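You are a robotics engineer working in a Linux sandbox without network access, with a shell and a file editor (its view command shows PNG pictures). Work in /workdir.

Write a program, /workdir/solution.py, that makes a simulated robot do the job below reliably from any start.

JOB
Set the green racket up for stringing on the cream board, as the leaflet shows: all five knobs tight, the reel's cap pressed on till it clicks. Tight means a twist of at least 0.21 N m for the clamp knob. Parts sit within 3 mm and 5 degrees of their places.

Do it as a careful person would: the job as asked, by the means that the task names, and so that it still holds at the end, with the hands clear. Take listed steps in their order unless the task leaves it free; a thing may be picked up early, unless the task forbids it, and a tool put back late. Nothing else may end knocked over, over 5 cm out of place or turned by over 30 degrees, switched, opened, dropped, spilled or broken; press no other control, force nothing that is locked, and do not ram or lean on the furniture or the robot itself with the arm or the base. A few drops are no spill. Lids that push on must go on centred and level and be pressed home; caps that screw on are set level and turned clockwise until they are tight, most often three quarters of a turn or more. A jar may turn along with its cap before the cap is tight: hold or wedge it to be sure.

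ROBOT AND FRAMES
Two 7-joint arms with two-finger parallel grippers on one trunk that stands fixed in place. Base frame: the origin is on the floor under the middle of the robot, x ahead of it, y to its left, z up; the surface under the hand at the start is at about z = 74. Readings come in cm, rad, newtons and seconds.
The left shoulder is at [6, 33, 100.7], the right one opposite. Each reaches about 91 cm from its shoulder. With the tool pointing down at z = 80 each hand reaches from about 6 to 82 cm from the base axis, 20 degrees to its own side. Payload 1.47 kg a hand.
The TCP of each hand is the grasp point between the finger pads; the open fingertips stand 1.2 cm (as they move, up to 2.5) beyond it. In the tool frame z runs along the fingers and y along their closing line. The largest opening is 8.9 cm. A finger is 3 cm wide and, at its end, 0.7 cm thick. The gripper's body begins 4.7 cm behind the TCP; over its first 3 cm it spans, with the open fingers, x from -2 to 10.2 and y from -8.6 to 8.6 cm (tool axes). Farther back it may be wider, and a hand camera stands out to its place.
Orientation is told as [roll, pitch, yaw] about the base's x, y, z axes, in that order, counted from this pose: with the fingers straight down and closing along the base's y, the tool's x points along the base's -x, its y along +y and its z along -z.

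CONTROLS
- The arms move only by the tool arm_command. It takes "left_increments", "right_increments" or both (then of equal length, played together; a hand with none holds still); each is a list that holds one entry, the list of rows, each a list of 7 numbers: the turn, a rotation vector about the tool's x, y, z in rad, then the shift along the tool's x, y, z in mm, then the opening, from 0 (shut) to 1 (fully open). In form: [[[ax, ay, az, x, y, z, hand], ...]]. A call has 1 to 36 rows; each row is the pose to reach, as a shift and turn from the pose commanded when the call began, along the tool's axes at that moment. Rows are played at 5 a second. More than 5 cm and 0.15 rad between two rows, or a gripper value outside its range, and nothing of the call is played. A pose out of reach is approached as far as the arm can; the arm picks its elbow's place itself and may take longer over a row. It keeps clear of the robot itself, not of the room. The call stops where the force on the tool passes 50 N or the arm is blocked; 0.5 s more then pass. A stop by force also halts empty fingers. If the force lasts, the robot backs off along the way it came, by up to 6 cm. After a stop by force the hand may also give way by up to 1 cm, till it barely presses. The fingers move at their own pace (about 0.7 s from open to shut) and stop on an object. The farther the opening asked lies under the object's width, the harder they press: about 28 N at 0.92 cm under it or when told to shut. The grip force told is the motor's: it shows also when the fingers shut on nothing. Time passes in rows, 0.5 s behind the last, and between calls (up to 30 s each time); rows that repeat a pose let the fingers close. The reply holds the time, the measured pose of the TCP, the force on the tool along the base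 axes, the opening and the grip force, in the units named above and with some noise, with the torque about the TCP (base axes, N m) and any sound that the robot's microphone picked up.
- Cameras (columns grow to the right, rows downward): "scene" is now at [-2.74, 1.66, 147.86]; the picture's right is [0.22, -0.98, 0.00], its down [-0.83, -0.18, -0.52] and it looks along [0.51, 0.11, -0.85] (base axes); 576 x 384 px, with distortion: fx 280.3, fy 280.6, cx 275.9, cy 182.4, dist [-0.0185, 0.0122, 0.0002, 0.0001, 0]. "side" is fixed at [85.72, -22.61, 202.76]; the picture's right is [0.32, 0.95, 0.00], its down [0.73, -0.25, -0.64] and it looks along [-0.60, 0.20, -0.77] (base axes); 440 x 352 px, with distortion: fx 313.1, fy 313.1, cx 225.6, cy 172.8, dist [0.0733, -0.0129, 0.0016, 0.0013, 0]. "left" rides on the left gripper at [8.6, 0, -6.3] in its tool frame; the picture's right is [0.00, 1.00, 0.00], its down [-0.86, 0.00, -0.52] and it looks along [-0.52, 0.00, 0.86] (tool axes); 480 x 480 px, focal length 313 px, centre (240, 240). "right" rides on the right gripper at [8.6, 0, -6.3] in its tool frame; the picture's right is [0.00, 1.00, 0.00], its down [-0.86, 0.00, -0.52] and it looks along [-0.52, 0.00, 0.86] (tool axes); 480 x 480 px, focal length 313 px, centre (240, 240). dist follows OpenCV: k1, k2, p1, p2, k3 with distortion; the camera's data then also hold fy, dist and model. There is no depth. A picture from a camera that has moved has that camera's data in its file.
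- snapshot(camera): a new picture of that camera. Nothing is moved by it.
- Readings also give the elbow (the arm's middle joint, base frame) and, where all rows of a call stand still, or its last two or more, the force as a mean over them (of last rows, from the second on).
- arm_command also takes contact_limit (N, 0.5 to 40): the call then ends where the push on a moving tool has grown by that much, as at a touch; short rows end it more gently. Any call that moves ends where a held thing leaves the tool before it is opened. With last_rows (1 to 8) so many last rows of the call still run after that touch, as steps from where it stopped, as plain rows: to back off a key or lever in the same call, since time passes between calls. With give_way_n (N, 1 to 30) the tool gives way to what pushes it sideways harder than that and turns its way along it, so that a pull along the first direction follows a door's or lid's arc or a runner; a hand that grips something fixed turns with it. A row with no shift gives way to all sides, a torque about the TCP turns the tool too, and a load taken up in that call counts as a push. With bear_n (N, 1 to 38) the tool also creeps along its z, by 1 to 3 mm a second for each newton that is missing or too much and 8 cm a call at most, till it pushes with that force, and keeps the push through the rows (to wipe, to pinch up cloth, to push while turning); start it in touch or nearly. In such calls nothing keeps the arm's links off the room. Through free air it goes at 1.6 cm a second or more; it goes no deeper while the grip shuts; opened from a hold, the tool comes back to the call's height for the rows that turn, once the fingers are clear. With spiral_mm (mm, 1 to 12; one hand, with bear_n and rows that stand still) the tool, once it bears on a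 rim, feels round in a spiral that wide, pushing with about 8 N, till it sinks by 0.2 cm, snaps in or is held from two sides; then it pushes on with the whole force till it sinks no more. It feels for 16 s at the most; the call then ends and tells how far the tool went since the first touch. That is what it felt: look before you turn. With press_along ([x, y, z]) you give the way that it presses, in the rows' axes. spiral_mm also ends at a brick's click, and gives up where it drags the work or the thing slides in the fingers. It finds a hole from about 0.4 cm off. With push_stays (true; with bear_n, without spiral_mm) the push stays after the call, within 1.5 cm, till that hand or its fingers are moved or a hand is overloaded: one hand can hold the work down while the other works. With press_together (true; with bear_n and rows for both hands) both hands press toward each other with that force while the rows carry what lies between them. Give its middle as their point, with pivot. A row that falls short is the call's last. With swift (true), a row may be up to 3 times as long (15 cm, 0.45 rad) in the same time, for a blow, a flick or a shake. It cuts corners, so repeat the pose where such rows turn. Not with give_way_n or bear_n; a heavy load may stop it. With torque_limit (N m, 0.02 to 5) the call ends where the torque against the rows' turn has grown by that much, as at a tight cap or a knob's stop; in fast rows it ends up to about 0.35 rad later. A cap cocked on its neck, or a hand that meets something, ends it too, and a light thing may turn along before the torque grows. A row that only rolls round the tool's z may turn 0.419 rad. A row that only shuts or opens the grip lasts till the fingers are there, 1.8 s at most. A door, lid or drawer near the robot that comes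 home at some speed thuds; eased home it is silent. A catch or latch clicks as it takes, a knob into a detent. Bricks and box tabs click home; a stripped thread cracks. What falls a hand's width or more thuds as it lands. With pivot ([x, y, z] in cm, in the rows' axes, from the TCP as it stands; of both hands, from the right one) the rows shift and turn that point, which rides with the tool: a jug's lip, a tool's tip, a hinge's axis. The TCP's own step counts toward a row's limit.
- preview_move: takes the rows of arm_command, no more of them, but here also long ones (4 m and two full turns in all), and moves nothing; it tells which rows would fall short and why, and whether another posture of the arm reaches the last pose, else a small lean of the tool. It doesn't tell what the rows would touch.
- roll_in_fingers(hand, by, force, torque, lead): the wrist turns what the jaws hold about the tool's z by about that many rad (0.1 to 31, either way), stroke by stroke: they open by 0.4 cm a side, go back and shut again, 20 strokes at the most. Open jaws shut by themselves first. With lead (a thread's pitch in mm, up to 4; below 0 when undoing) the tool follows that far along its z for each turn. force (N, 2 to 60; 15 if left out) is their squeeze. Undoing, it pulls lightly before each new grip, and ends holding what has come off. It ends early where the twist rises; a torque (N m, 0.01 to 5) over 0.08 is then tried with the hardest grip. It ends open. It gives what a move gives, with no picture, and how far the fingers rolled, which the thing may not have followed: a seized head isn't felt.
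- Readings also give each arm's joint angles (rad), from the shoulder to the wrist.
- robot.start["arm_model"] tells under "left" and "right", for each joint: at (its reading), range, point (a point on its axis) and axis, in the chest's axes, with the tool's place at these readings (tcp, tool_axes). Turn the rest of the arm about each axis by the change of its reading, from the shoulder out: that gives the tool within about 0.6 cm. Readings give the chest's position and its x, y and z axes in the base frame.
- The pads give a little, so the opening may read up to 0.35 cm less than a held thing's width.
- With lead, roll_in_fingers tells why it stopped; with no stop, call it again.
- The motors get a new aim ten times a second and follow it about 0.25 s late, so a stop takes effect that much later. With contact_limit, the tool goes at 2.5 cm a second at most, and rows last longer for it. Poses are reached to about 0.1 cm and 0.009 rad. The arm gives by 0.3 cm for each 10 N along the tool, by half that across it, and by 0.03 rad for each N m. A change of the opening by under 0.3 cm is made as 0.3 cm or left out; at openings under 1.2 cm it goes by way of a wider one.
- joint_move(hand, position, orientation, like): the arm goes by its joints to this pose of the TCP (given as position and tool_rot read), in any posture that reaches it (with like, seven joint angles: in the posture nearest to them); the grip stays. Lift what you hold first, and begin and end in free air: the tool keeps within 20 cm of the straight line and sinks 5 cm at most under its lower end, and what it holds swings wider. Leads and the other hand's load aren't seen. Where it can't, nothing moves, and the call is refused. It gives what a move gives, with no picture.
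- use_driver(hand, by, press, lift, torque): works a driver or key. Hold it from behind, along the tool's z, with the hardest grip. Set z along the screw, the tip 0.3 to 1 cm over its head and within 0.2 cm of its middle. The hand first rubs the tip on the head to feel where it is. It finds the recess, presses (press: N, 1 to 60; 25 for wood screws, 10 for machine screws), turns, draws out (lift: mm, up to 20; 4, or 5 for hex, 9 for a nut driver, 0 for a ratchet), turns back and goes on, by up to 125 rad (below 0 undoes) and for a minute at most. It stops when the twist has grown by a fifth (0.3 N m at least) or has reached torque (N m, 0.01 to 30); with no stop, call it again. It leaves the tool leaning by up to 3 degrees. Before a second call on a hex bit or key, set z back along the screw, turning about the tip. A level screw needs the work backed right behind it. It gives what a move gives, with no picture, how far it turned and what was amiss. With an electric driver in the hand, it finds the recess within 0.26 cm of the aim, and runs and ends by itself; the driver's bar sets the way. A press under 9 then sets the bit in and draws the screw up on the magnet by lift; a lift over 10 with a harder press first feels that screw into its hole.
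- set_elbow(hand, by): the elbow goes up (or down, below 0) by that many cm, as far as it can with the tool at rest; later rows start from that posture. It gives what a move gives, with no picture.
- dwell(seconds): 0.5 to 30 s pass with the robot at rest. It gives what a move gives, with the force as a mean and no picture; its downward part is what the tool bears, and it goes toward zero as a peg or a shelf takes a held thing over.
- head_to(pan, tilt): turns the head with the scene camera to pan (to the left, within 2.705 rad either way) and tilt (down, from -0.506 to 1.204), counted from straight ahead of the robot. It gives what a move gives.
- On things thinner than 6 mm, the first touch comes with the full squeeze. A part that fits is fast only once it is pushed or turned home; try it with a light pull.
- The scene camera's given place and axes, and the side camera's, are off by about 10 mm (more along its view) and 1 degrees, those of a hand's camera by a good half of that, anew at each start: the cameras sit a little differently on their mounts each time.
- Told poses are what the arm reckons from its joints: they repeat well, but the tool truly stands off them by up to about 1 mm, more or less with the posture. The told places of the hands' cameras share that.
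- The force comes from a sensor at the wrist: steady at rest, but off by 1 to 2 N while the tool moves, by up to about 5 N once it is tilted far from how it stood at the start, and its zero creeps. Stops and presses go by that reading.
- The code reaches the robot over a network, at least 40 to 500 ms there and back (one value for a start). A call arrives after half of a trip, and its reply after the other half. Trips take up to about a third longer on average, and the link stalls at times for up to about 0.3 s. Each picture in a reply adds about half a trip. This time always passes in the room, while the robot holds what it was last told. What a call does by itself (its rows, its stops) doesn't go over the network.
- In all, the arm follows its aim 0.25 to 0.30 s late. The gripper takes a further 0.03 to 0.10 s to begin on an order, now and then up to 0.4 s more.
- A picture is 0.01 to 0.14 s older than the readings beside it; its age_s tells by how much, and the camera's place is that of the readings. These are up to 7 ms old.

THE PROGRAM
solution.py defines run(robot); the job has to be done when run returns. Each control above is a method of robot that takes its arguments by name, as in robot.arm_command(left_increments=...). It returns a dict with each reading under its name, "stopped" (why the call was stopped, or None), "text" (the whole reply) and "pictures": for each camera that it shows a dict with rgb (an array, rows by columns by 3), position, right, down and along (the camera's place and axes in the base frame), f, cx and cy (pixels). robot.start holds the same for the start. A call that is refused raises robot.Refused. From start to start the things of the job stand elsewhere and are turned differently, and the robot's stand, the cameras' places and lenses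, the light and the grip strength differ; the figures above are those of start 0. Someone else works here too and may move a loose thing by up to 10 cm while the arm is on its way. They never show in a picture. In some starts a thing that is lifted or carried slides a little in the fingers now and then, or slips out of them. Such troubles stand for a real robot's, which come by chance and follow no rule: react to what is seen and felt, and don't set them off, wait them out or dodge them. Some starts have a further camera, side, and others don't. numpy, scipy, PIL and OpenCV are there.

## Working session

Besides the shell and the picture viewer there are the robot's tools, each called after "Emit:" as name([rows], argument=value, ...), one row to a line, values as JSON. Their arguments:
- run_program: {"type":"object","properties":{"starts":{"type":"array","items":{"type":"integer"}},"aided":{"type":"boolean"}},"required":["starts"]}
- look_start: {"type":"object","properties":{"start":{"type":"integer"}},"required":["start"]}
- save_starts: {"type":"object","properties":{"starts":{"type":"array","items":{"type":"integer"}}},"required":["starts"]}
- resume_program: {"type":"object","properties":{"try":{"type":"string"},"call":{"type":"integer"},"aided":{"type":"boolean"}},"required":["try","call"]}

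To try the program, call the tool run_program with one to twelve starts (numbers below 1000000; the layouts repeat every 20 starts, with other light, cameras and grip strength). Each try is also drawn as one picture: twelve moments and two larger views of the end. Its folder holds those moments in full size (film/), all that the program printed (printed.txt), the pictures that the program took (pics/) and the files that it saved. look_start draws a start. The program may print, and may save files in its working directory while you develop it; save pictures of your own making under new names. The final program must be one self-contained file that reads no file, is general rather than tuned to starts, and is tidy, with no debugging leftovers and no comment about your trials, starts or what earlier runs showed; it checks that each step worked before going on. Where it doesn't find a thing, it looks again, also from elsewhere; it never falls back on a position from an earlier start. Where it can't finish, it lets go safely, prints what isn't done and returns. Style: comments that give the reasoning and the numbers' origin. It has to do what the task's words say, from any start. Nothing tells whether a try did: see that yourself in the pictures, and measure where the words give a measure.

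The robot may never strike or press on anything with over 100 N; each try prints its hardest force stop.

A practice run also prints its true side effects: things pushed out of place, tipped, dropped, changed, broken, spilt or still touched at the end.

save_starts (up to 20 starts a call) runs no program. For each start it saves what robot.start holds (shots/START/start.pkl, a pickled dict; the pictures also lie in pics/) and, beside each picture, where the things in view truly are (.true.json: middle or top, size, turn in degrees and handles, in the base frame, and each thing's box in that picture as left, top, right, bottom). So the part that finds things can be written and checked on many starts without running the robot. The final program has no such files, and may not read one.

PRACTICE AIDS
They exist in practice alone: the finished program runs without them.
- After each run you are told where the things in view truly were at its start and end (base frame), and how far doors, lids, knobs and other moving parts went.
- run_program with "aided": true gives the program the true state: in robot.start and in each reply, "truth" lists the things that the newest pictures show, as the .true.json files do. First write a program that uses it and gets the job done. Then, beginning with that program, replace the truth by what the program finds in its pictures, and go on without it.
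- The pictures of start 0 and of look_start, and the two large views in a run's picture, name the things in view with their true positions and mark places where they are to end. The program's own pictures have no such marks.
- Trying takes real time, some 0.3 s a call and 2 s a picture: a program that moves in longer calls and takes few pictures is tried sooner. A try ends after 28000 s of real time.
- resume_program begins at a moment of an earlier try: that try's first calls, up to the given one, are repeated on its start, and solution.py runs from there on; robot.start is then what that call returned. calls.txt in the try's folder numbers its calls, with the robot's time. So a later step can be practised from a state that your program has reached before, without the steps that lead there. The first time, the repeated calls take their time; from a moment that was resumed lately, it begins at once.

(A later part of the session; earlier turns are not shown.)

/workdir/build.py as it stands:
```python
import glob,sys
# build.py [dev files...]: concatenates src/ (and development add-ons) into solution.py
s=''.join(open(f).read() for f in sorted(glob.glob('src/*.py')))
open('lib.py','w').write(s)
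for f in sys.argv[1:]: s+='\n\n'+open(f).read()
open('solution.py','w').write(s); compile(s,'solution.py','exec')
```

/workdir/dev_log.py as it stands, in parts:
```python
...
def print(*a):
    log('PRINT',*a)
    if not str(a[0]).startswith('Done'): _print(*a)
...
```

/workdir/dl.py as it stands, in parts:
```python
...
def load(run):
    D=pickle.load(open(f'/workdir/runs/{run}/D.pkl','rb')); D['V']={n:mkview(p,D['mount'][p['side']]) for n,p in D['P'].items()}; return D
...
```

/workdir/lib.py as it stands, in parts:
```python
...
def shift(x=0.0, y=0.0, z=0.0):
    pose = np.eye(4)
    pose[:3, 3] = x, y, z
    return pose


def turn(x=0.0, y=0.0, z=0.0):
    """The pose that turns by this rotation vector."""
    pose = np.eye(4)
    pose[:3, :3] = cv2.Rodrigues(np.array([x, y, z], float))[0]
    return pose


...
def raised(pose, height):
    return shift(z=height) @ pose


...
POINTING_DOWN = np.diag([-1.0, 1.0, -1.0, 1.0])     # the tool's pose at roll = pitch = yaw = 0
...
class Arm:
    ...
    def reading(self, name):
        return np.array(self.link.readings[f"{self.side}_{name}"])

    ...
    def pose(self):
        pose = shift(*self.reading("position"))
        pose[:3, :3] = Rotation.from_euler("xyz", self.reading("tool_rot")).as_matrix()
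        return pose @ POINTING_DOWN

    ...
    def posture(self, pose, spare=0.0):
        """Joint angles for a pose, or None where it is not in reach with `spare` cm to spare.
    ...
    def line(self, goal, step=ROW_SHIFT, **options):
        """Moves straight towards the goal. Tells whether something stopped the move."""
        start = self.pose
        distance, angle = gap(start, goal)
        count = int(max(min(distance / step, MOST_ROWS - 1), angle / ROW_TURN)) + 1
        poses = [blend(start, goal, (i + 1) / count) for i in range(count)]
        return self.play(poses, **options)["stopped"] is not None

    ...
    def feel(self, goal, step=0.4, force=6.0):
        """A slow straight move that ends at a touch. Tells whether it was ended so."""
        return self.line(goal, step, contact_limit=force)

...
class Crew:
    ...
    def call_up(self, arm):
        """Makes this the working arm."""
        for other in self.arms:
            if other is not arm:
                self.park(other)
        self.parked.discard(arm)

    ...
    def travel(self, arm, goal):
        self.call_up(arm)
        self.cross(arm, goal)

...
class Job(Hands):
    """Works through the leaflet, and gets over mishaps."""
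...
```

Emit:
run_program(starts=[501,504,507,508,513,514], aided=true)

```text
start 501: the program ran to its end; ended at 2376 s after 1411 calls; force stops 0; side effects: none; picture: runs/027_start501/film.png
truly, at the start (base frame, cm): stringing board middle [60.6, 13.1, 78.3], turned -87.0 degrees; part-strung racket middle [79.1, -3.6, 77.1], turned -90.0 degrees; frame post middle [63.3, -19.1, 77.1], turned -90.0 degrees; clamp pad middle [48.4, -16.3, 75.2], turned 178.0 degrees; frame post middle [63.3, -24.9, 77.1], turned -90.0 degrees; clamp pad middle [53.6, -45.0, 74.5], turned 27.0 degrees; frame post middle [63.3, -30.7, 77.1], turned -90.0 degrees; clamp pad middle [51.3, -21.9, 75.3], turned 71.0 degrees; frame post middle [63.3, -36.5, 77.1], turned -90.0 degrees; clamp pad middle [48.8, -28.8, 75.3], turned -38.0 degrees; shaft saddle middle [81.3, 61.5, 77.0], turned 66.0 degrees; shaft bar middle [77.5, 53.0, 75.4], turned -90.0 degrees; string reel middle [72.7, 45.5, 76.3], turned -176.0 degrees; brake ring middle [57.3, 54.4, 74.4], turned -107.0 degrees; clamp knob middle [57.5, -19.1, 75.7], turned 90.0 degrees; clamp knob middle [57.5, -24.9, 75.7], turned 90.0 degrees
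truly, at the end (base frame, cm): stringing board middle [60.7, 13.2, 78.3], turned -87.0 degrees; part-strung racket middle [60.2, 23.1, 80.1], turned -87.0 degrees; frame post middle [71.2, 9.3, 78.4], turned -27.0 degrees; clamp pad middle [51.2, -5.4, 81.2], turned 99.0 degrees; frame post middle [50.5, 8.2, 78.4], turned 139.0 degrees; clamp pad middle [50.5, 8.2, 81.2], turned -126.0 degrees; frame post middle [72.0, -4.4, 78.4], turned 139.0 degrees; clamp pad middle [71.3, 9.2, 81.2], turned -5.0 degrees; frame post middle [51.2, -5.4, 78.4], turned 151.0 degrees; clamp pad middle [71.9, -4.4, 81.2], turned 37.0 degrees; shaft saddle middle [59.7, 34.1, 78.3], turned 93.0 degrees; shaft bar middle [59.7, 34.1, 81.1], turned -87.0 degrees; string reel middle [67.4, 24.5, 77.6], turned -53.0 degrees; brake ring middle [67.4, 24.5, 79.5], turned 175.0 degrees; clamp knob middle [50.5, 8.2, 82.6], turned 131.0 degrees; clamp knob middle [61.8, 34.2, 82.7], turned -81.0 degrees
The racket is set up for stringing.
clock 2376.4

start 504: the program ran to its end; ended at 2643 s after 1636 calls; force stops 0; side effects: none; picture: runs/027_start504/film.png
truly, at the start (base frame, cm): stringing board middle [35.3, 23.1, 78.3], turned -89.0 degrees; part-strung racket middle [56.0, 2.9, 77.1], turned -90.0 degrees; frame post middle [38.0, -8.1, 77.1], turned -86.0 degrees; clamp pad middle [26.5, -8.9, 75.3], turned -86.0 degrees; frame post middle [31.4, -31.9, 76.3], turned -26.0 degrees; clamp pad middle [26.9, -14.7, 75.3], turned -86.0 degrees; frame post middle [39.6, -31.7, 76.3], turned -17.0 degrees; clamp pad middle [26.0, -22.2, 75.3], turned 144.0 degrees; frame post middle [39.3, -25.5, 77.1], turned -86.0 degrees; clamp pad middle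 [25.0, -28.7, 75.3], turned -42.0 degrees; shaft saddle middle [28.6, 67.1, 76.2], turned -47.0 degrees; shaft bar middle [52.5, 63.0, 75.4], turned -90.0 degrees; string reel middle [32.2, 56.6, 75.5], turned 15.0 degrees; brake ring middle [36.2, 72.8, 74.4], turned -117.0 degrees; clamp knob middle [32.3, -8.5, 75.7], turned 94.0 degrees; clamp knob middle [32.7, -14.3, 75.7], turned 94.0 degrees
truly, at the end (base frame, cm): stringing board middle [35.2, 23.1, 78.3], turned -89.0 degrees; part-strung racket middle [35.1, 33.0, 80.1], turned -89.0 degrees; frame post middle [45.7, 18.8, 78.4], turned 139.0 degrees; clamp pad middle [45.7, 18.8, 81.2], turned 65.0 degrees; frame post middle [24.9, 18.5, 78.4], turned -131.0 degrees; clamp pad middle [45.8, 5.2, 81.2], turned 56.0 degrees; frame post middle [25.0, 4.9, 78.4], turned -121.0 degrees; clamp pad middle [24.8, 18.5, 81.2], turned -68.0 degrees; frame post middle [45.9, 5.1, 78.4], turned 142.0 degrees; clamp pad middle [25.0, 4.9, 81.2], turned 98.0 degrees; shaft saddle middle [35.0, 44.1, 78.3], turned 91.0 degrees; shaft bar middle [35.0, 44.1, 81.1], turned 91.0 degrees; string reel middle [42.3, 34.2, 77.6], turned 136.0 degrees; brake ring middle [42.2, 34.1, 79.5], turned 82.0 degrees; clamp knob middle [45.7, 18.8, 82.6], turned 107.0 degrees; clamp knob middle [24.9, 18.5, 82.6], turned 56.0 degrees
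The racket is set up for stringing.
clock 2642.6

start 507: the program ran to its end; ended at 4057 s after 3345 calls; force stops 0; side effects: none; picture: runs/027_start507/film.png
truly, at the start (base frame, cm): stringing board middle [35.8, 29.3, 78.3], turned -91.0 degrees; part-strung racket middle [54.3, 7.5, 77.1], turned -90.0 degrees; frame post middle [37.5, -4.9, 77.1], turned -94.0 degrees; clamp pad middle [24.8, -1.4, 75.3], turned -37.0 degrees; frame post middle [37.1, -10.7, 77.1], turned -94.0 degrees; clamp pad middle [30.3, -31.0, 74.5], turned -51.0 degrees; frame post middle [36.8, -16.5, 77.1], turned -94.0 degrees; clamp pad middle [26.0, -10.8, 75.3], turned 163.0 degrees; frame post middle [37.3, -23.5, 77.1], turned 161.0 degrees; clamp pad middle [24.8, -21.5, 75.3], turned -94.0 degrees; shaft saddle middle [35.6, 78.3, 76.2], turned 12.0 degrees; shaft bar middle [52.5, 68.0, 75.4], turned -90.0 degrees; string reel middle [44.0, 60.4, 76.3], turned -168.0 degrees; brake ring middle [55.3, 73.5, 75.2], turned -133.0 degrees; clamp knob middle [31.7, -4.5, 75.7], turned 86.0 degrees; clamp knob middle [31.4, -10.3, 75.7], turned 86.0 degrees
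truly, at the end (base frame, cm): stringing board middle [35.5, 29.3, 78.3], turned -91.0 degrees; part-strung racket middle [35.7, 39.1, 80.1], turned -91.0 degrees; frame post middle [45.9, 24.7, 78.4], turned 25.0 degrees; clamp pad middle [45.8, 24.7, 81.2], turned 141.0 degrees; frame post middle [45.6, 11.0, 78.4], turned -168.0 degrees; clamp pad middle [24.7, 11.4, 81.2], turned 67.0 degrees; frame post middle [25.0, 25.1, 78.4], turned -9.0 degrees; clamp pad middle [45.6, 11.0, 81.2], turned -55.0 degrees; frame post middle [24.7, 11.4, 78.4], turned 37.0 degrees; clamp pad middle [25.0, 25.1, 81.2], turned -157.0 degrees; shaft saddle middle [36.0, 50.3, 78.3], turned 89.0 degrees; shaft bar middle [36.0, 50.3, 81.1], turned 89.0 degrees; string reel middle [44.0, 60.4, 76.3], turned -168.0 degrees; brake ring middle [55.3, 73.5, 75.2], turned -133.0 degrees; clamp knob middle [45.6, 11.0, 82.6], turned 88.0 degrees; clamp knob middle [56.9, 30.8, 9.3], turned -157.0 degrees
ld up on its way
A view was left out: the right arm was held up on its way
A view was left out: the right arm was held up on its way
A view was left out: the right arm was held up on its way
A view was left out: the right arm was held up on its way
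A view was left out: the right arm was held up on its way
A view was left out: the right arm was held up on its way
A view was left out: the right arm was held up on its way
A view was left out: the right arm was held up on its way
A view was left out: the right arm was held up on its way
A view was left out: the right arm was held up on its way
A view was left out: the right arm was held up on its way
A view was left out: the right arm was held up on its way
A view was left out: the right arm was held up on its way
A view was left out: the right arm was held up on its way
A view was left out: the right arm was held up on its way
A view was left out: the right arm was held up on its way
A view was left out: the right arm was held up on its way
A view was left out: the right arm was held up on its way
A view was left out: the right arm was held up on its way
A view was left out: the right arm was held up on its way
A view was left out: the right arm was held up on its way
A view was left out: the right arm was held up on its way
A view was left out: the right arm was held up on its way
A view was left out: the right arm was held up on its way
A view was left out: the right arm was held up on its way
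A view was left out: the right arm was held up on its way
A view was left out: the right arm was held up on its way
A view was left out: the right arm was held up on its way
A view was left out: the right arm was held up on its way
A view was left out: the right arm was held up on its way
A view was left out: the right arm was held up on its way
A view was left out: the right arm was held up on its way
A view was left out: the right arm was held up on its way
A view was left out: the right arm was held up on its way
A view was left out: the right arm was held up on its way
A view was left out: the right arm was held up on its way
A view was left out: the right arm was held up on its way
A view was left out: the right arm was held up on its way
A view was left out: the right arm was held up on its way
A view was left out: the right arm was held up on its way
Stopped, since a knob was not found. Not done: 3 x knob, 1 x reel, 1 x ring, 1 x cap.
While clearing the hands, the right arm was held up on its way.
clock 4056.8

start 508: the program ran to its end; ended at 2239 s after 1258 calls; force stops 0; side effects: none; picture: runs/027_start508/film.png
truly, at the start (base frame, cm): stringing board middle [46.5, 28.0, 78.3], turned -90.0 degrees; part-strung racket middle [66.0, 7.9, 77.1], turned -90.0 degrees; frame post middle [48.3, -4.1, 77.1], turned -90.0 degrees; clamp pad middle [36.8, -29.9, 74.5], turned 12.0 degrees; frame post middle [50.6, -10.1, 77.1], turned -134.0 degrees; clamp pad middle [34.1, -4.9, 75.3], turned 92.0 degrees; frame post middle [48.3, -15.7, 77.1], turned -90.0 degrees; clamp pad middle [59.7, -29.2, 74.5], turned -107.0 degrees; frame post middle [48.3, -21.5, 77.1], turned -90.0 degrees; clamp pad middle [36.7, -21.5,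 75.3], turned -90.0 degrees; shaft saddle middle [62.5, 77.5, 77.0], turned 47.0 degrees; shaft bar middle [61.8, 67.8, 75.4], turned -88.0 degrees; string reel middle [42.5, 61.5, 75.5], turned -113.0 degrees; brake ring middle [63.0, 46.3, 74.4], turned -72.0 degrees; clamp knob middle [43.0, -2.1, 75.7], turned -153.0 degrees; clamp knob middle [42.5, -9.9, 75.7], turned 90.0 degrees
truly, at the end (base frame, cm): stringing board middle [46.4, 28.1, 78.3], turned -90.0 degrees; part-strung racket middle [46.5, 38.0, 80.1], turned -90.0 degrees; frame post middle [56.8, 23.6, 78.4], turned 90.0 degrees; clamp pad middle [36.1, 23.6, 81.2], turned -168.0 degrees; frame post middle [56.8, 9.9, 78.4], turned 90.0 degrees; clamp pad middle [56.8, 23.6, 81.2], turned -104.0 degrees; frame post middle [36.0, 23.7, 78.4], turned 134.0 degrees; clamp pad middle [36.0, 10.0, 81.2], turned 132.0 degrees; frame post middle [36.0, 10.0, 78.4], turned 58.0 degrees; clamp pad middle [56.7, 10.0, 81.2], turned 81.0 degrees; shaft saddle middle [46.5, 49.0, 78.3], turned 90.0 degrees; shaft bar middle [46.4, 49.1, 81.1], turned 90.0 degrees; string reel middle [53.7, 39.0, 77.6], turned 147.0 degrees; brake ring middle [53.7, 39.1, 79.5], turned -69.0 degrees; clamp knob middle [56.8, 23.6, 82.6], turned -155.0 degrees; clamp knob middle [56.8, 10.0, 82.6], turned -12.0 degrees
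The racket is set up for stringing.
clock 2238.6

start 513: the program ran to its end; ended at 2534 s after 1521 calls; force stops 0; side effects: none; picture: runs/027_start513/film.png
truly, at the start (base frame, cm): stringing board middle [40.7, 17.6, 78.3], turned -90.0 degrees; part-strung racket middle [61.0, -2.1, 77.1], turned -90.0 degrees; frame post middle [43.3, -14.1, 77.1], turned -90.0 degrees; clamp pad middle [31.7, -14.1, 75.3], turned -90.0 degrees; frame post middle [43.3, -19.9, 77.1], turned -90.0 degrees; clamp pad middle [31.7, -19.9, 75.3], turned -90.0 degrees; frame post middle [43.3, -25.7, 77.1], turned -90.0 degrees; clamp pad middle [46.2, -38.5, 74.5], turned -29.0 degrees; frame post middle [43.3, -31.5, 77.1], turned -90.0 degrees; clamp pad middle [35.4, -45.1, 74.5], turned -147.0 degrees; shaft saddle middle [54.5, 64.7, 77.0], turned -96.0 degrees; shaft bar middle [54.3, 57.7, 75.4], turned -96.0 degrees; string reel middle [36.9, 54.7, 75.5], turned -128.0 degrees; brake ring middle [54.7, 47.9, 75.2], turned 20.0 degrees; clamp knob middle [37.5, -14.1, 75.7], turned 90.0 degrees; clamp knob middle [37.5, -19.9, 75.7], turned 90.0 degrees
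truly, at the end (base frame, cm): stringing board middle [40.6, 17.5, 78.3], turned -90.0 degrees; part-strung racket middle [40.7, 27.4, 80.1], turned -90.0 degrees; frame post middle [51.0, 13.1, 78.4], turned 175.0 degrees; clamp pad middle [51.0, 13.1, 81.2], turned 81.0 degrees; frame post middle [30.2, 13.2, 78.4], turned -166.0 degrees; clamp pad middle [50.9, -0.6, 81.2], turned 44.0 degrees; frame post middle [30.1, -0.5, 78.4], turned 48.0 degrees; clamp pad middle [30.2, 13.1, 81.2], turned -99.0 degrees; frame post middle [50.9, -0.6, 78.4], turned -179.0 degrees; clamp pad middle [30.1, -0.5, 81.2], turned 67.0 degrees; shaft saddle middle [40.7, 38.6, 78.3], turned -90.0 degrees; shaft bar middle [40.7, 38.6, 81.1], turned -90.0 degrees; string reel middle [47.9, 28.5, 77.6], turned -24.0 degrees; brake ring middle [47.9, 28.5, 79.5], turned -38.0 degrees; clamp knob middle [30.2, 13.2, 82.6], turned 158.0 degrees; clamp knob middle [42.9, 38.5, 82.7], turned 48.0 degrees
Trying again, since a post was not where it had been seen.
Trying again, since a knob was not where it had been seen.
The racket is set up for stringing.
clock 2533.6

start 514: the program ran to its end; ended at 2800 s after 1387 calls; force stops 0; side effects: none; picture: runs/027_start514/film.png
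truly, at the start (base frame, cm): stringing board middle [59.0, 13.3, 78.3], turned -89.0 degrees; part-strung racket middle [81.0, -7.1, 77.1], turned -90.0 degrees; frame post middle [63.3, -19.1, 77.1], turned -90.0 degrees; clamp pad middle [50.4, -16.6, 75.3], turned -104.0 degrees; frame post middle [63.3, -24.9, 77.1], turned -90.0 degrees; clamp pad middle [67.2, -47.8, 74.5], turned 61.0 degrees; frame post middle [63.3, -30.7, 77.1], turned -90.0 degrees; clamp pad middle [48.9, -22.6, 75.3], turned -110.0 degrees; frame post middle [67.7, -39.4, 76.7], turned -168.0 degrees; clamp pad middle [54.2, -47.0, 74.5], turned 91.0 degrees; shaft saddle middle [76.8, 64.3, 76.9], turned 157.0 degrees; shaft bar middle [77.5, 53.0, 75.4], turned -90.0 degrees; string reel middle [66.3, 48.7, 76.2], turned -70.0 degrees; brake ring middle [78.2, 30.1, 74.4], turned -36.0 degrees; clamp knob middle [57.5, -19.1, 75.7], turned 90.0 degrees; clamp knob middle [57.5, -24.9, 75.7], turned 90.0 degrees
truly, at the end (base frame, cm): stringing board middle [59.0, 13.3, 78.3], turned -89.0 degrees; part-strung racket middle [58.9, 23.2, 80.1], turned -89.0 degrees; frame post middle [69.5, 9.0, 78.4], turned 0.0 degrees; clamp pad middle [69.5, 8.9, 81.2], turned 151.0 degrees; frame post middle [48.7, 8.7, 78.4], turned 159.0 degrees; clamp pad middle [49.0, -5.0, 81.2], turned -38.0 degrees; frame post middle [69.8, -4.6, 78.4], turned 166.0 degrees; clamp pad middle [69.7, -4.7, 81.2], turned -53.0 degrees; frame post middle [49.0, -5.0, 78.4], turned -36.0 degrees; clamp pad middle [48.7, 8.7, 81.2], turned -40.0 degrees; shaft saddle middle [58.8, 34.2, 78.3], turned 90.0 degrees; shaft bar middle [58.7, 34.3, 81.1], turned 91.0 degrees; string reel middle [66.1,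 24.4, 77.6], turned -160.0 degrees; brake ring middle [66.1, 24.4, 79.5], turned -111.0 degrees; clamp knob middle [69.5, 9.0, 82.6], turned -135.0 degrees; clamp knob middle [60.9, 34.3, 82.7], turned -104.0 degrees
Trying again, since the left arm was held up on its way.
The racket is set up for stringing.
clock 2799.7
```

```bash
cd /workdir; grep -n "PRINT\|STOP\|HEARD\|REFUSED" runs/027_start507/log.txt | head -14 | cut -c1-260; echo; grep -n "PRINT\|STOP\|REFUSED" runs/027_start514/log.txt | head | cut -c1-260
```

```text
3:88/43 REFUSED joint_move was refused: it found no way there; nothing moved
4:90/43 REFUSED joint_move was refused: it found no way there; nothing moved
5:92/43 REFUSED joint_move was refused: it found no way there; nothing moved
6:93/43 REFUSED joint_move was refused: it found no way there; nothing moved
7:93/43 PRINT A view was left out: joint_move was refused: it found no way there; nothing moved
35:262/97 PRINT Trying again, since the right arm was held up on its way.
46:344/124 STOP arm_command stopped in row 3 (right hand): it sank and bears again, or is held from two sides; the commanded pose is now the measured one
59:392/127 STOP arm_command stopped in row 3 (right hand): it sank and bears again, or is held from two sides; the commanded pose is now the measured one
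65:406/128 PRINT Trying again, since a saddle was not where it had been seen.
103:617/148 PRINT Trying again, since the left arm was held up on its way.
219:1636/179 HEARD thud arm_command
221:1658/193 HEARD thud, thud joint_move
222:1663/193 PRINT Trying again, since a knob was not felt on its stud.
244:1893/223 REFUSED joint_move was refused: it found no way there; nothing moved

11:192/69 REFUSED joint_move was refused: it found no way there; nothing moved
12:196/69 REFUSED joint_move was refused: it found no way there; nothing moved
58:451/78 STOP arm_command stopped in row 3 (left hand): it sank and bears again, or is held from two sides; the commanded pose is now the measured one
86:632/87 STOP arm_command stopped in row 3 (left hand): it sank and bears again, or is held from two sides; the commanded pose is now the measured one
134:870/98 REFUSED joint_move was refused: it found no way there; nothing moved
274:2640/132 PRINT Trying again, since the left arm was held up on its way.
298:2795/141 PRINT The racket is set up for stringing.
```

View /workdir/runs/027_start507/film.png

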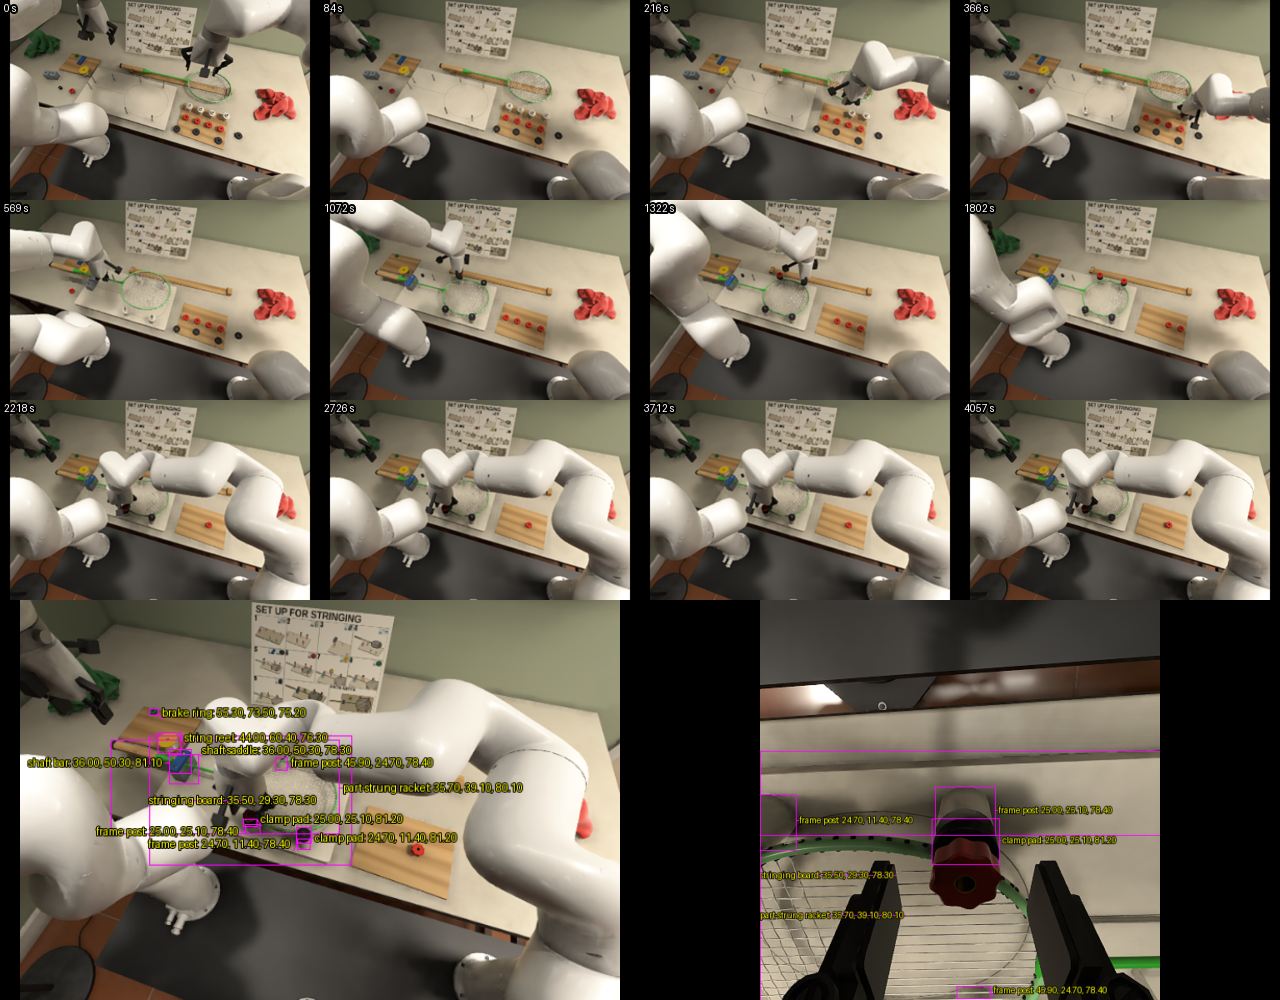

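```bash
cd /workdir && sed -n '200,275p' runs/027_start507/log.txt | cut -c1-250; ls -la --time-style=full-iso runs/027_start5*/film.png | awk '{print $7,$9}'
```

```text
1353/175   nip False [0.02, 0.19, 0.21, 0.22, 0.21, 0.31, 0.2, 0.25, 0.22, 0.34, 0.22, 0.29, 0.26, 0.41, 0.26, 0.35, 0.23, 0.34, 0.22, 0.27, 0.18, 0.28, 0.15, 0.23, 0.19, 0.26, 0.14, 0.17, 0.16, 0.14, 0.16, 0.09, 0.09, 0.1, 0.03]
1362/175    spin -3.40 0.1 [10.36 -6.8   9.2 ] F[-1.1  1.   0.7] T[-0.04  0.09 -0.19] w2.92/21.7 stopped in row 5 (left hand): the torque grew by the amount asked; the commanded pose is now the measured one 
1432/176   nip False [0.01, 0.01, 0.0, -0.05, -0.16, -0.16, -0.08, -0.05, 0.1, 0.29, 0.18, 0.3, 0.21, 0.33, 0.2, 0.34, 0.23, 0.23, 0.23, 0.28, 0.19, 0.2, 0.23, 0.18, 0.15, 0.21, 0.17, 0.09, 0.08, 0.11]
1438/176    spin -3.40 0.1 [10.43 -6.88  9.19] F[-1.7  0.2  0.6] T[-0.03  0.11 -0.19] w3.17/21.9 stopped in row 2 (left hand): the torque grew by the amount asked; the commanded pose is now the measured one 
1520/176   nip False [0.0, 0.14, -0.02, -0.11, 0.07, -0.04, -0.1, -0.18, -0.15, 0.01, 0.24, 0.1, 0.35, 0.24, 0.32, 0.21, 0.28, 0.23, 0.24, 0.16, 0.21, 0.27, 0.19, 0.25, 0.15, 0.2, 0.23, 0.16, 0.17, 0.22, 0.19, 0.17, 0.15]
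1528/176    spin -3.40 0.1 [10.37 -6.81  9.2 ] F[-0.7  1.1  0.3] T[-0.06  0.11  0.04] w2.92/21.5 stopped in row 6 (left hand): the torque grew by the amount asked; the commanded pose is now the measured one 
1587/176   nip True [0.01, 0.01, 0.13, 0.13, -0.09, -0.1, -0.04, 0.03, -0.2, -0.05, -0.28, 0.17, 0.23, 0.25, 0.3, 0.23, 0.3, 0.23, 0.3, 0.24, 0.21, 0.22, 0.28, 0.16]
1590/176 == knob [-10.4    6.82] 0
1590/178 plan  right knob[ 31.3 -10.2  75.7]t0m0.55 cost0.0 tilt0.00/0.00 open4.8 sweep3.9 tip [0.  0.  0.5] goal [25.11 25.23 81.68]
1605/179    confirm v 87 sup0.70 d(tool) [ 0.17 -0.1   0.  ] rot [-0.  0.  0.]
1612/179    feel False short 0.04 [ -3.71 -28.72   0.24] F[-0.2  0.  -0.4] T[ 0.01 -0.02  0.02] w2.99/21.7  
1616/179  taken [ -3.73 -28.73   9.43] F[-0.3 -0.1 -0.5] T[ 0.03 -0.03  0.01] w2.99/21.9  
1622/179    load v 88 sup0.71
1622/179    spot_studs v 88 sup0.75 d(tool) [-0.09 -0.13  0.  ] rot [ 0.  0. -0.]
1625/179    feel False short -0.07 [-10.44   6.79   6.93] F[-0.4 -0.2 -0.3] T[ 0.05 -0.05  0.01] w2.99/21.7  
1628/179    feel True short 0.58 [-10.54   6.9    6.18] F[-1.2  0.4  0.8] T[0.04 0.   0.02] w2.92/22.3 stopped in row 6 (right h
1632/179    spin -2.60 0.13 [-10.24   6.9    6.18] F[ 0.7 -0.1  4.9] T[ 0.   -0.09  0.01] w2.92/21.8  
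1635/179    feel False short -0.33 [-10.4    6.83   6.85] F[-0.5 -0.1 -0.3] T[ 0.01 -0.06  0.  ] w2.92/21.5  
1635/179    lift False [-10.4    6.83   6.85] F[-0.5 -0.1 -0.3] T[ 0.01 -0.06  0.  ] w2.92/21.5  
1636/179 HEARD thud arm_command
1637/193 plan screw right knob[25.  25.1 82.8]t0m1.00 cost0.2 tilt0.00/0.00 open4.8 sweep5.5 tip [0.5 0.  0.5] goal [25.02 25.1  81.88]
1658/193 HEARD thud, thud joint_move
1663/193 PRINT Trying again, since a knob was not felt on its stud.
1685/194 survey [25.36 25.41 84.87] [89, 90, 91, 92] knob[ 30.6 -21.8  75.7]t0m0.46 knob[ 31.  -16.   75.7]t0m0.53 cap[44. 48. 77.]t0m1.00 reel[44.  60.4 76.3]t0m0.66 ring[55.3 73.5 75.2]t0m0.91
1703/197 survey [41.91 68.09 76.08] [93, 94, 95, 96, 97] knob[ 30.6 -21.8  75.7]t0m0.46 knob[ 31.  -16.   75.7]t0m0.53 cap[43.9 48.  77. ]t0m0.69 reel[44.  60.5 76.2]t0m0.69 ring[55.3 73.6 75.2]t0m0.90
1726/202 survey [ 33.96 -15.83  76.08] [98, 99, 100, 101, 102] cap[43.9 48.  77. ]t0m0.69 reel[44.  60.5 76.2]t0m0.69 ring[55.3 73.6 75.2]t0m0.90 knob[ 30.6 -21.7  75.7]t0m0.52 knob[ 31.  -16.   75.7]t0m0.55
1752/204 survey [51.68 47.98 76.08] [103, 104, 105, 106, 107] ring[55.3 73.6 75.2]t0m0.90 knob[ 30.6 -21.7  75.7]t0m0.52 knob[ 31.  -16.   75.7]t0m0.55 cap[43.9 48.  77. ]t0m0.79 reel[44.  60.4 76.3]t0m0.66
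1769/206 survey [35.46 28.16 76.08] [108, 109, 110, 111, 112] ring[55.3 73.6 75.2]t0m0.90 knob[ 30.6 -21.7  75.7]t0m0.52 knob[ 31.  -16.   75.7]t0m0.55 reel[44.  60.4 76.3]t0m0.66 cap[43.9 48.  77. ]t0m0.80
1791/209 survey [49.11 -2.   76.08] [113, 114, 115, 116, 117] ring[55.3 73.6 75.2]t0m0.90 knob[ 30.8 -21.6  75.7]t0m0.52 knob[ 31.1 -15.9  75.7]t0m0.55 reel[44.  60.4 76.3]t0m0.66 cap[43.9 48.  77. ]t0m0.80
1816/210 survey [38.11 86.13 76.08] [118, 119, 120, 121, 122] knob[ 30.8 -21.6  75.7]t0m0.52 knob[ 31.1 -15.9  75.7]t0m0.55 reel[44.  60.4 76.3]t0m0.66 cap[43.9 48.  77. ]t0m0.80 ring[55.3 73.6 75.2]t0m0.91
1838/213 survey [ 34.75 -33.84  76.08] [123, 124, 125, 126, 127] reel[44.  60.4 76.3]t0m0.66 cap[43.9 48.  77. ]t0m0.80 ring[55.3 73.6 75.2]t0m0.91 knob[ 30.7 -21.8  75.7]t0m0.60 knob[ 31.  -16.   75.7]t0m0.64
1838/213 == knob [-10.4    6.82] 1
1838/215 plan  right knob[ 30.7 -21.8  75.7]t0m0.60 cost0.1 tilt0.00/0.00 open4.8 sweep3.7 tip [0.  0.  0.5] goal [25.02 25.1  81.68]
1851/215    confirm v 128 sup0.72 d(tool) [-0.06 -0.15 -0.  ] rot [-0.  0. -0.]
1858/215    feel False short -0.05 [ -4.38 -39.97   0.15] F[-0.5  0.4 -0.5] T[-0.05 -0.05  0.02] w2.92/22.0  
1862/215  taken [ -4.36 -39.9    9.42] F[-0.5  0.2 -0.5] T[-0.02 -0.05  0.01] w2.92/21.7  
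1866/215    load v 129 sup0.68
1866/215    spot_studs v 129 sup0.75 d(tool) [-0.14  0.01  0.  ] rot [ 0.  0. -0.]
1871/215    feel False short -0.02 [-10.36   6.77   6.98] F[-0.5  0.2 -0.8] T[-0.02 -0.05  0.03] w2.92/22.2  
1876/215    feel True short 0.78 [-10.33   6.86   6.38] F[-0.1  0.8  0.2] T[-0.06 -0.02  0.02] w2.92/22.0 stopped in row 4 (righ
1881/215    spin -2.60 0.13 [-10.19   6.74   6.33] F[ 2.3 -1.1  3.1] T[-0.11  0.02  0.05] w2.92/21.4  
1882/215    feel True short -1.0 [-10.2    6.74   6.33] F[ 1.9 -0.6  0.3] T[-0.06 -0.07  0.04] w2.92/21.5 stopped in row 5 (righ
1882/215    lift False [-10.2    6.74   6.33] F[ 1.9 -0.6  0.3] T[-0.06 -0.07  0.04] w2.92/21.5 stopped in row 5 (right hand): the force on the tool changed by as much as was asked; the commanded pose now l 
1885/223 plan screw right knob[24.9 25.1 82.8]t0m1.00 cost0.5 tilt0.13/0.13 open4.8 sweep5.5 tip [-0.12  0.    0.51] goal [24.88 25.11 81.88]
1893/223 REFUSED joint_move was refused: it found no way there; nothing moved
1912/223    spin -3.40 0.13 [-10.32   6.71   8.69] F[ 3.6 -0.8 -0.3] T[-0.04 -0.06  0.03] w3.13/21.9  
1929/223    spin -3.40 0.13 [-10.37   6.69   8.73] F[ 3.9  1.2 -0.4] T[-0.04 -0.12  0.01] w2.92/21.9  
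1946/223    spin -3.40 0.13 [-10.38   6.69   8.67] F[ 4.8 -1.9 -0.6] T[-0.01 -0.03  0.03] w3.13/21.8  
1966/223    spin -3.40 0.13 [-10.41   6.67   8.66] F[ 4.9  1.3 -0.6] T[-0.03 -0.03  0.02] w3.13/22.0  
1983/223    spin -3.40 0.13 [-10.42   6.68   8.69] F[ 3.5 -0.5 -0.7] T[-0.04 -0.01  0.03] w2.92/21.6  
1999/223    spin -3.40 0.13 [-10.31   6.7    8.74] F[ 4.9  0.4 -0.6] T[-0.04 -0.18  0.03] w3.13/21.8  
2018/223    spin -3.40 0.13 [-10.4    6.67   8.61] F[ 3.6  2.4 -0.6] T[-0.09 -0.01  0.04] w3.13/21.9  
2036/223    spin -3.40 0.13 [-10.43   6.64   8.62] F[ 5.8  1.  -0.4] T[-0.05 -0.03  0.04] w2.92/21.3  
2056/223    spin -3.40 0.1 [-10.42   6.65   8.69] F[ 3.9  0.7 -0.4] T[-0.04 -0.06  0.03] w3.13/22.1  
2072/223    spin -3.40 0.1 [-10.36   6.71   8.77] F[ 3.5  0.3 -0.5] T[-0.03 -0.01  0.03] w3.17/21.6  
2087/223    spin -3.40 0.1 [-10.1    6.75   8.76] F[ 0.1 -0.2  0.1] T[-0.01 -0.04 -0.15] w2.92/21.8 stopped in row 12 (right hand): the torque grew by the amount asked; the commanded pose is now the measured on 
2181/224   nip False [0.03, 0.1, 0.08, 0.03, 0.01, -0.03, -0.03, 0.16, 0.14, 0.26, 0.13, 0.2, 0.29, 0.14, 0.26, 0.19, 0.25, 0.18, 0.25, 0.2, 0.37, 0.24, 0.27, 0.24, 0.29, 0.24, 0.29, 0.23, 0.23, 0.26, 0.2, 0.27, 0.23, 0.24, 0.17, 0.21]
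2187/224    spin -3.40 0.1 [-10.28   6.85   8.86] F[-0.4 -1.7  0.3] T[-0.07  0.05 -0.06] w3.13/21.4 stopped in row 2 (right hand): the torque grew by the amount asked; the commanded pose is now the measured one 
2266/224   nip False [0.03, 0.19, 0.23, 0.17, 0.19, 0.19, 0.12, 0.14, 0.02, -0.0, -0.06, 0.01, 0.04, -0.04, -0.03, 0.04, 0.21, 0.3, 0.19, 0.36, 0.24, 0.33, 0.24, 0.28, 0.22, 0.25, 0.2, 0.29, 0.19, 0.27, 0.17, 0.2]
2271/224    spin -3.40 0.1 [-10.24   6.91   8.83] F[ 0.3 -0.4 -0.2] T[-0.08  0.02  0.05] w3.1/21.8 stopped in row 2 (right hand): the torque grew by the amount asked; the commanded pose is now the measured one 
2357/224   nip True [0.02, 0.32, 0.23, 0.3, 0.22, 0.21, 0.21, 0.24, 0.12, 0.16, 0.19, 0.13, 0.06, 0.09, 0.1, 0.03, -0.07, -0.03, -0.06, -0.04, 0.1, 0.29, 0.18, 0.26, 0.23, 0.35, 0.27, 0.32, 0.24, 0.23, 0.28, 0.22, 0.25, 0.19]
2363/224 PRINT Trying again, since the right arm was held up on its way.
2369/224 PRINT A view was left out: the right arm was held up on its way
2373/224 PRINT A view was left out: the right arm was held up on its way
2376/224 PRINT A view was left out: the right arm was held up on its way
2380/224 PRINT A view was left out: the right arm was held up on its way
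2384/224 PRINT A view was left out: the right arm was held up on its way
2388/224 PRINT A view was left out: the right arm was held up on its way
2392/224 PRINT A view was left out: the right arm was held up on its way
2396/224 PRINT A view was left out: the right arm was held up on its way
2399/224 PRINT A view was left out: the right arm was held up on its way
2399/224 survey [24.98 25.09 86.24] [] reel[44.  60.4 76.3]t0m0.66 cap[43.9 48.  77. ]t0m0.80 ring[55.3 73.6 75.2]t0m0.91 knob[ 31.  -16.   75.7]t0m0.64
2403/224 PRINT A view was left out: the right arm was held up on its way
2407/224 PRINT A view was left out: the right arm was held up on its way
2411/224 PRINT A view was left out: the right arm was held up on its way
2415/224 PRINT A view was left out: the right arm was held up on its way
00:00:00.000000000 runs/027_start501/film.png
00:00:00.000000000 runs/027_start504/film.png
00:00:00.000000000 runs/027_start507/film.png
00:00:00.000000000 runs/027_start508/film.png
00:00:00.000000000 runs/027_start513/film.png
00:00:00.000000000 runs/027_start514/film.png
```

```bash
cd /workdir && sed -n '28,36p;98,104p' runs/027_start507/log.txt | cut -c1-220; sed -n '268,278p' runs/027_start514/log.txt | cut -c1-220; head -3 runs/027_start507/calls.txt | cut -c1-300
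```

```text
223/86    feel False short -0.04 [10.39 -6.79  6.96] F[-0.3 -0.1  0.1] T[ 0.01 -0.05  0.01] w3.31/22.3  
230/86    feel True short 0.47 [10.47 -6.94 -0.13] F[ 0.5 -0.7  0.6] T[ 0.03 -0.04  0.01] w3.31/22.0 stopped in row 31 (right 
234/86    fit_on v 27 sup0.56 d(tool) [ 0.01 -0.03 -0.02] rot [ 0. -0. -0.]
234/86 == post [-10.4    6.82] 0
234/97 plan  right post[ 36.7 -16.3  76.9]t0m0.56 cost0.7 tilt0.00/0.00 open5.1 sweep3.9 tip [0.   0.   2.37] goal [25.14 25.14 76.08]
252/97    confirm v 28 sup0.74 d(tool) [-0.1  -0.26  0.  ] rot [-0.  0.  0.]
260/97    feel False short -0.05 [  1.68 -34.74  -0.03] F[-0.3  0.  -0.1] T[ 0.01 -0.06  0.  ] w3.38/21.6  
262/97 PRINT Trying again, since the right arm was held up on its way.
282/118 survey [ 36.82 -16.55  85.68] [29, 30, 31, 32, 33] saddle[35.6 78.4 76.2]t0m0.73 bar[52.5 68.1 75.3]t0m0.84 knob[29.6 60.8 74.9]t0m0.58 reel[44.  60.4 76.2]t0m0.69 ring[55.3 73.6 75.2]t0m0.91 cap[29.9 68.9 74.9]t
600/148 misfit [[0.09, -0.06, 0.01], [0.14, -0.06, 0.02], [0.09, -0.13, -0.04], [0.14, -0.13, -0.04], [0.01, -0.09, -0.02]]
600/148 == bar [ 0.   32.25] 0
600/148 plan  left bar[52.5 68.1 75.3]t0m0.84 cost0.2 tilt0.00/0.00 open4.4 sweep0.3 tip [0.   0.   0.35] goal [35.91 50.53 80.48]
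609/148    confirm v 62 sup0.93 d(tool) [ 0.   -0.03  0.  ] rot [ 0. -0. -0.]
615/148    feel False short -0.01 [16.24 50.16  0.15] F[ 0.2 -0.2 -0.9] T[0.05 0.05 0.02] w2.59/21.8  
617/148 PRINT Trying again, since the left arm was held up on its way.
638/150 survey [52.58 67.99 81.06] [63, 64, 65, 66, 67] knob[29.6 60.8 74.9]t0m0.58 pad[24.7 -1.2 75.2]t0m0.75 pad[ 26.  -10.7  75.3]t0m0.73 pad[ 30.3 -30.7  74.5]t0m0.82 pad[ 24.8 -21.4  75.3]t0m0.62 knob[31.7 -4.4 75.7
2614/132    feel True short 0.58 [ 7.23 22.21  2.98] F[-0.3  0.2  0. ] T[-0.04 -0.05  0.02] w2.6/27.9 stopped in row 14 (left ha
2619/132    fit_on v 85 sup0.80 d(tool) [0.02 0.04 0.03] rot [ 0.  0. -0.]
2619/132 == cap [ 7.2  22.25] 0
2619/132 plan  left cap[53.7 53.9 75. ]t0m0.76 cost1.1 tilt0.00/0.00 open3.6 sweep5.5 tip [0.   0.   1.22] goal [66.05 24.41 80.2 ]
2630/132    confirm v 86 sup0.85 d(tool) [-0.02 -0.02 -0.  ] rot [-0.  0.  0.]
2638/132    feel False short -0.06 [-4.74 52.   -0.66] F[-0.4 -0.1 -1.1] T[-0.01 -0.05  0.01] w1.81/28.3  
2640/132 PRINT Trying again, since the left arm was held up on its way.
2667/136 survey [53.78 53.86 82.83] [87, 88, 89, 90, 91] cap[53.2 53.3 74.9]t89m0.70
2667/136 == cap [ 7.2  22.25] 1
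2685/138 plan  left cap[53.2 53.3 74.9]t88m0.70 cost4.2 tilt1.01/0.26 open3.6 sweep2.4 tip [0.55 0.   0.45] goal [55.94 63.22 74.28]
2699/139    confirm v 95 sup0.72 d(tool) [-0.03  0.01 -0.04] rot [ 0.02  0.   -0.01]
1 2.9 s joint_move
2 6.9 s joint_move
3 8.0 s dwell
```

```bash
cd /workdir && ls runs/027_start507 | grep -v "^v[0-9]" ; awk '$2>1626 && $2<1640' runs/027_start507/calls.txt | cut -c1-200; echo; awk '$2>2355 && $2<2372' runs/027_start507/calls.txt | cut -c1-200; python3 - <<'E'
import pickle,numpy as np
np.set_printoptions(precision=2,suppress=True)
s=pickle.load(open('shots/7/start.pkl','rb'))
for k in ('left','right'):
    m=s['arm_model'][k]; print(k,np.array(m['point']),np.array(m['axis']),np.array(m['at']),m['range'],m['tcp'])
print(s['chest position'])
E
```

```text
bench.pkl
calls.txt
film
film.png
log.txt
pics
printed.txt
solution.py
1066 1627.7 s arm_command
1067 1632.4 s arm_command
1068 1634.8 s arm_command
1069 1636.0 s arm_command
1070 1637.2 s arm_command

1569 2355.9 s dwell
1570 2357.0 s dwell
1571 2359.0 s arm_command
1572 2360.0 s arm_command
1573 2361.1 s dwell
1574 2361.9 s arm_command
1575 2363.1 s dwell
1576 2364.1 s arm_command
1577 2364.9 s arm_command
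1578 2365.7 s arm_command
1579 2366.9 s dwell
1580 2367.7 s arm_command
1581 2368.8 s dwell
1582 2369.6 s arm_command
1583 2370.7 s dwell
1584 2371.5 s arm_command
left [[ 6.   33.    0.  ]
 [ 6.   33.    0.  ]
 [ 2.61 25.65 28.16]
 [ 7.46 27.35 29.19]
 [39.93 40.61 27.37]
 [39.93 40.61 27.37]
 [46.83 43.8  17.67]] [[ 0.    0.   -1.  ]
 [-0.91  0.42  0.  ]
 [ 0.12  0.25 -0.96]
 [-0.36  0.91  0.19]
 [-0.88 -0.4   0.27]
 [-0.42  0.91  0.  ]
 [ 0.   -0.    1.  ]] [-1.14 -0.28  0.78  2.05  0.2   1.3   2.71] [[-3.05433, 3.05433], [-2.02458, 2.05949], [-3.05433, 3.05433], [-0.05236, 3.15905], [-3.05433, 3.05433], [-1.65806, 3.10669], [-3.05433, 3.05433]] [46.83, 43.81, 2.69]
right [[  6.   -33.     0.  ]
 [  6.   -33.     0.  ]
 [  5.67 -33.17  29.3 ]
 [ 10.07 -30.3   29.36]
 [ 39.41 -11.12  27.23]
 [ 39.41 -11.12  27.23]
 [ 45.75  -6.98  17.52]] [[ 0.    0.    1.  ]
 [-0.47  0.88  0.  ]
 [-0.01 -0.01  1.  ]
 [-0.55  0.84 -0.  ]
 [ 0.8   0.53 -0.28]
 [-0.55  0.84 -0.  ]
 [-0.   -0.   -1.  ]] [ 0.49 -0.01  0.09  1.87  0.    1.29 -2.56] [[-3.05433, 3.05433], [-2.02458, 2.05949], [-3.05433, 3.05433], [-0.05236, 3.15905], [-3.05433, 3.05433], [-1.65806, 3.10669], [-3.05433, 3.05433]] [45.73, -7.0, 2.54]
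[0.0, 0.01, 100.7]
```

```bash
cd /workdir && ls runs/027_start507/film | head -20; cat dl.py; grep -c "held up" runs/0*/printed.txt | grep -v ":0"
```

```text
00_0s.png
01_84s.png
02_216s.png
03_366s.png
04_569s.png
05_1072s.png
06_1322s.png
07_1802s.png
08_2218s.png
09_2726s.png
10_3712s.png
11_4057s.png
from lib import *
import pickle,time,glob
np.set_printoptions(precision=2,suppress=True,linewidth=170)
TR=pickle.load(open('/workdir/truth.pkl','rb'))
def mkview(p,mount):
    v=View.__new__(View); v.rgb=p['rgb']; v.focal=313.4; v.centre=np.array([239.5,239.5]); v.tool=p['tool']; v.camera=v.tool@mount; v.opening=p["opening"]; v.fields={}; return v
def load(run):
    D=pickle.load(open(f'/workdir/runs/{run}/D.pkl','rb')); D['V']={n:mkview(p,D['mount'][p['side']]) for n,p in D['P'].items()}; return D
def show(ims,cols,sc=1):
    ims=[np.ascontiguousarray(i) for i in ims]
    if sc!=1: ims=[cv2.resize(i,None,fx=sc,fy=sc,interpolation=cv2.INTER_AREA if sc<1 else cv2.INTER_CUBIC) for i in ims]
    while len(ims)%cols: ims.append(ims[0]*0)
    cv2.imwrite('/workdir/v/a.png',np.vstack([np.hstack(ims[i:i+cols]) for i in range(0,len(ims),cols)])[...,::-1])
def grey(a,k=1): return np.repeat(np.clip(a*k*255,0,255).astype(np.uint8)[...,None],3,2)
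def crop(v,p,half,size=240,pts=None,up=True):
    p=np.array(p,float); c=v.project(p); k=half*v.focal/((p-v.eye)@v.camera[:3,2]); s=size/(2*k)
    M=np.array([[s,0,size/2-s*c[0]],[0,s,size/2-s*c[1]]]); im=cv2.warpAffine(v.rgb,M,(size,size),flags=cv2.INTER_CUBIC)
    if up is not True: im=(255*(im/255.)**up).astype(np.uint8)
    if pts is not None:
        for u in v.project(pts)@M[:,:2].T+M[:,2]: cv2.circle(im,(int(u[0]*4),int(u[1]*4)),3,(255,0,255),-1,cv2.LINE_AA,2)
    return im[::-1,::-1]
def V(run,n):
    d=pickle.load(open(f'/workdir/runs/{run}/v{n:03d}.pkl','rb')); d['rgb']=cv2.imdecode(d['jpg'],1); v=mkview(d,d['mount']); v.d=d; return v
def _rays(self,pixels):
    flat=(np.asarray(pixels,float)-self.centre)/self.focal; return unit(np.concatenate([flat,np.ones_like(flat[...,:1])],-1)@self.camera[:3,:3].T)
View.on_level=lambda s,p,h:s.eye+_rays(s,p)*(h-s.eye[2])/np.minimum(_rays(s,p)[...,2:],-1e-3)
runs/013_start20/printed.txt:2
runs/016_start14/printed.txt:1
runs/017_start10/printed.txt:6
runs/017_start11/printed.txt:9
runs/017_start2/printed.txt:1
runs/017_start3/printed.txt:1
runs/017_start7/printed.txt:3
runs/020_start101/printed.txt:1
runs/020_start114/printed.txt:2
runs/020_start117/printed.txt:1
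runs/022_start204/printed.txt:2
runs/022_start207/printed.txt:2
runs/022_start211/printed.txt:1
runs/023_start414/printed.txt:3
runs/027_start507/printed.txt:442
runs/027_start514/printed.txt:1
```

```bash
cd /workdir && cat > dev_z.py <<'E'
np.set_printoptions(precision=2,suppress=True,linewidth=200)
def run(robot):
    j=Job(robot); L,R=j.arms; out=open('out.txt','w')
    def say(*a): print(*a,file=out,flush=True)
    j.call_up(R); say('left',L.joints,L.reading('elbow'))
    for lean in 0.0,0.13,-0.13:
      for yaw in np.arange(8)*np.pi/4:
        T=shift(25,25.1,83.0)@turn(z=yaw)@turn(y=lean)@POINTING_DOWN
        q=R.posture(T,0.9)
        if q is None: say(lean,round(yaw,2),'no posture'); continue
        try: j.travel(R,T)
        except Trouble as t: say(lean,round(yaw,2),'travel',t,R.pose[:3,3],j.link.readings['text'][:300].replace('\n','|'))
        a=R.pose
        R.feel(raised(a,1.0),0.12,5.0); d1=R.pose[2,3]-a[2,3]
        R.line(raised(a,5.0),1.5); d2=R.pose[2,3]-a[2,3]
        say(lean,round(yaw,2),'rise',round(d1,2),round(d2,2),R.joints,R.reading('elbow'),j.link.readings['text'][:260].replace('\n','|') if d2<4.7 else '')
        if d2<4.7: R.line(shift(4,-4,0)@R.pose); say('   aside',R.pose[:3,3])
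E
python3 build.py dev_z.py
```

```text
(no output)
```

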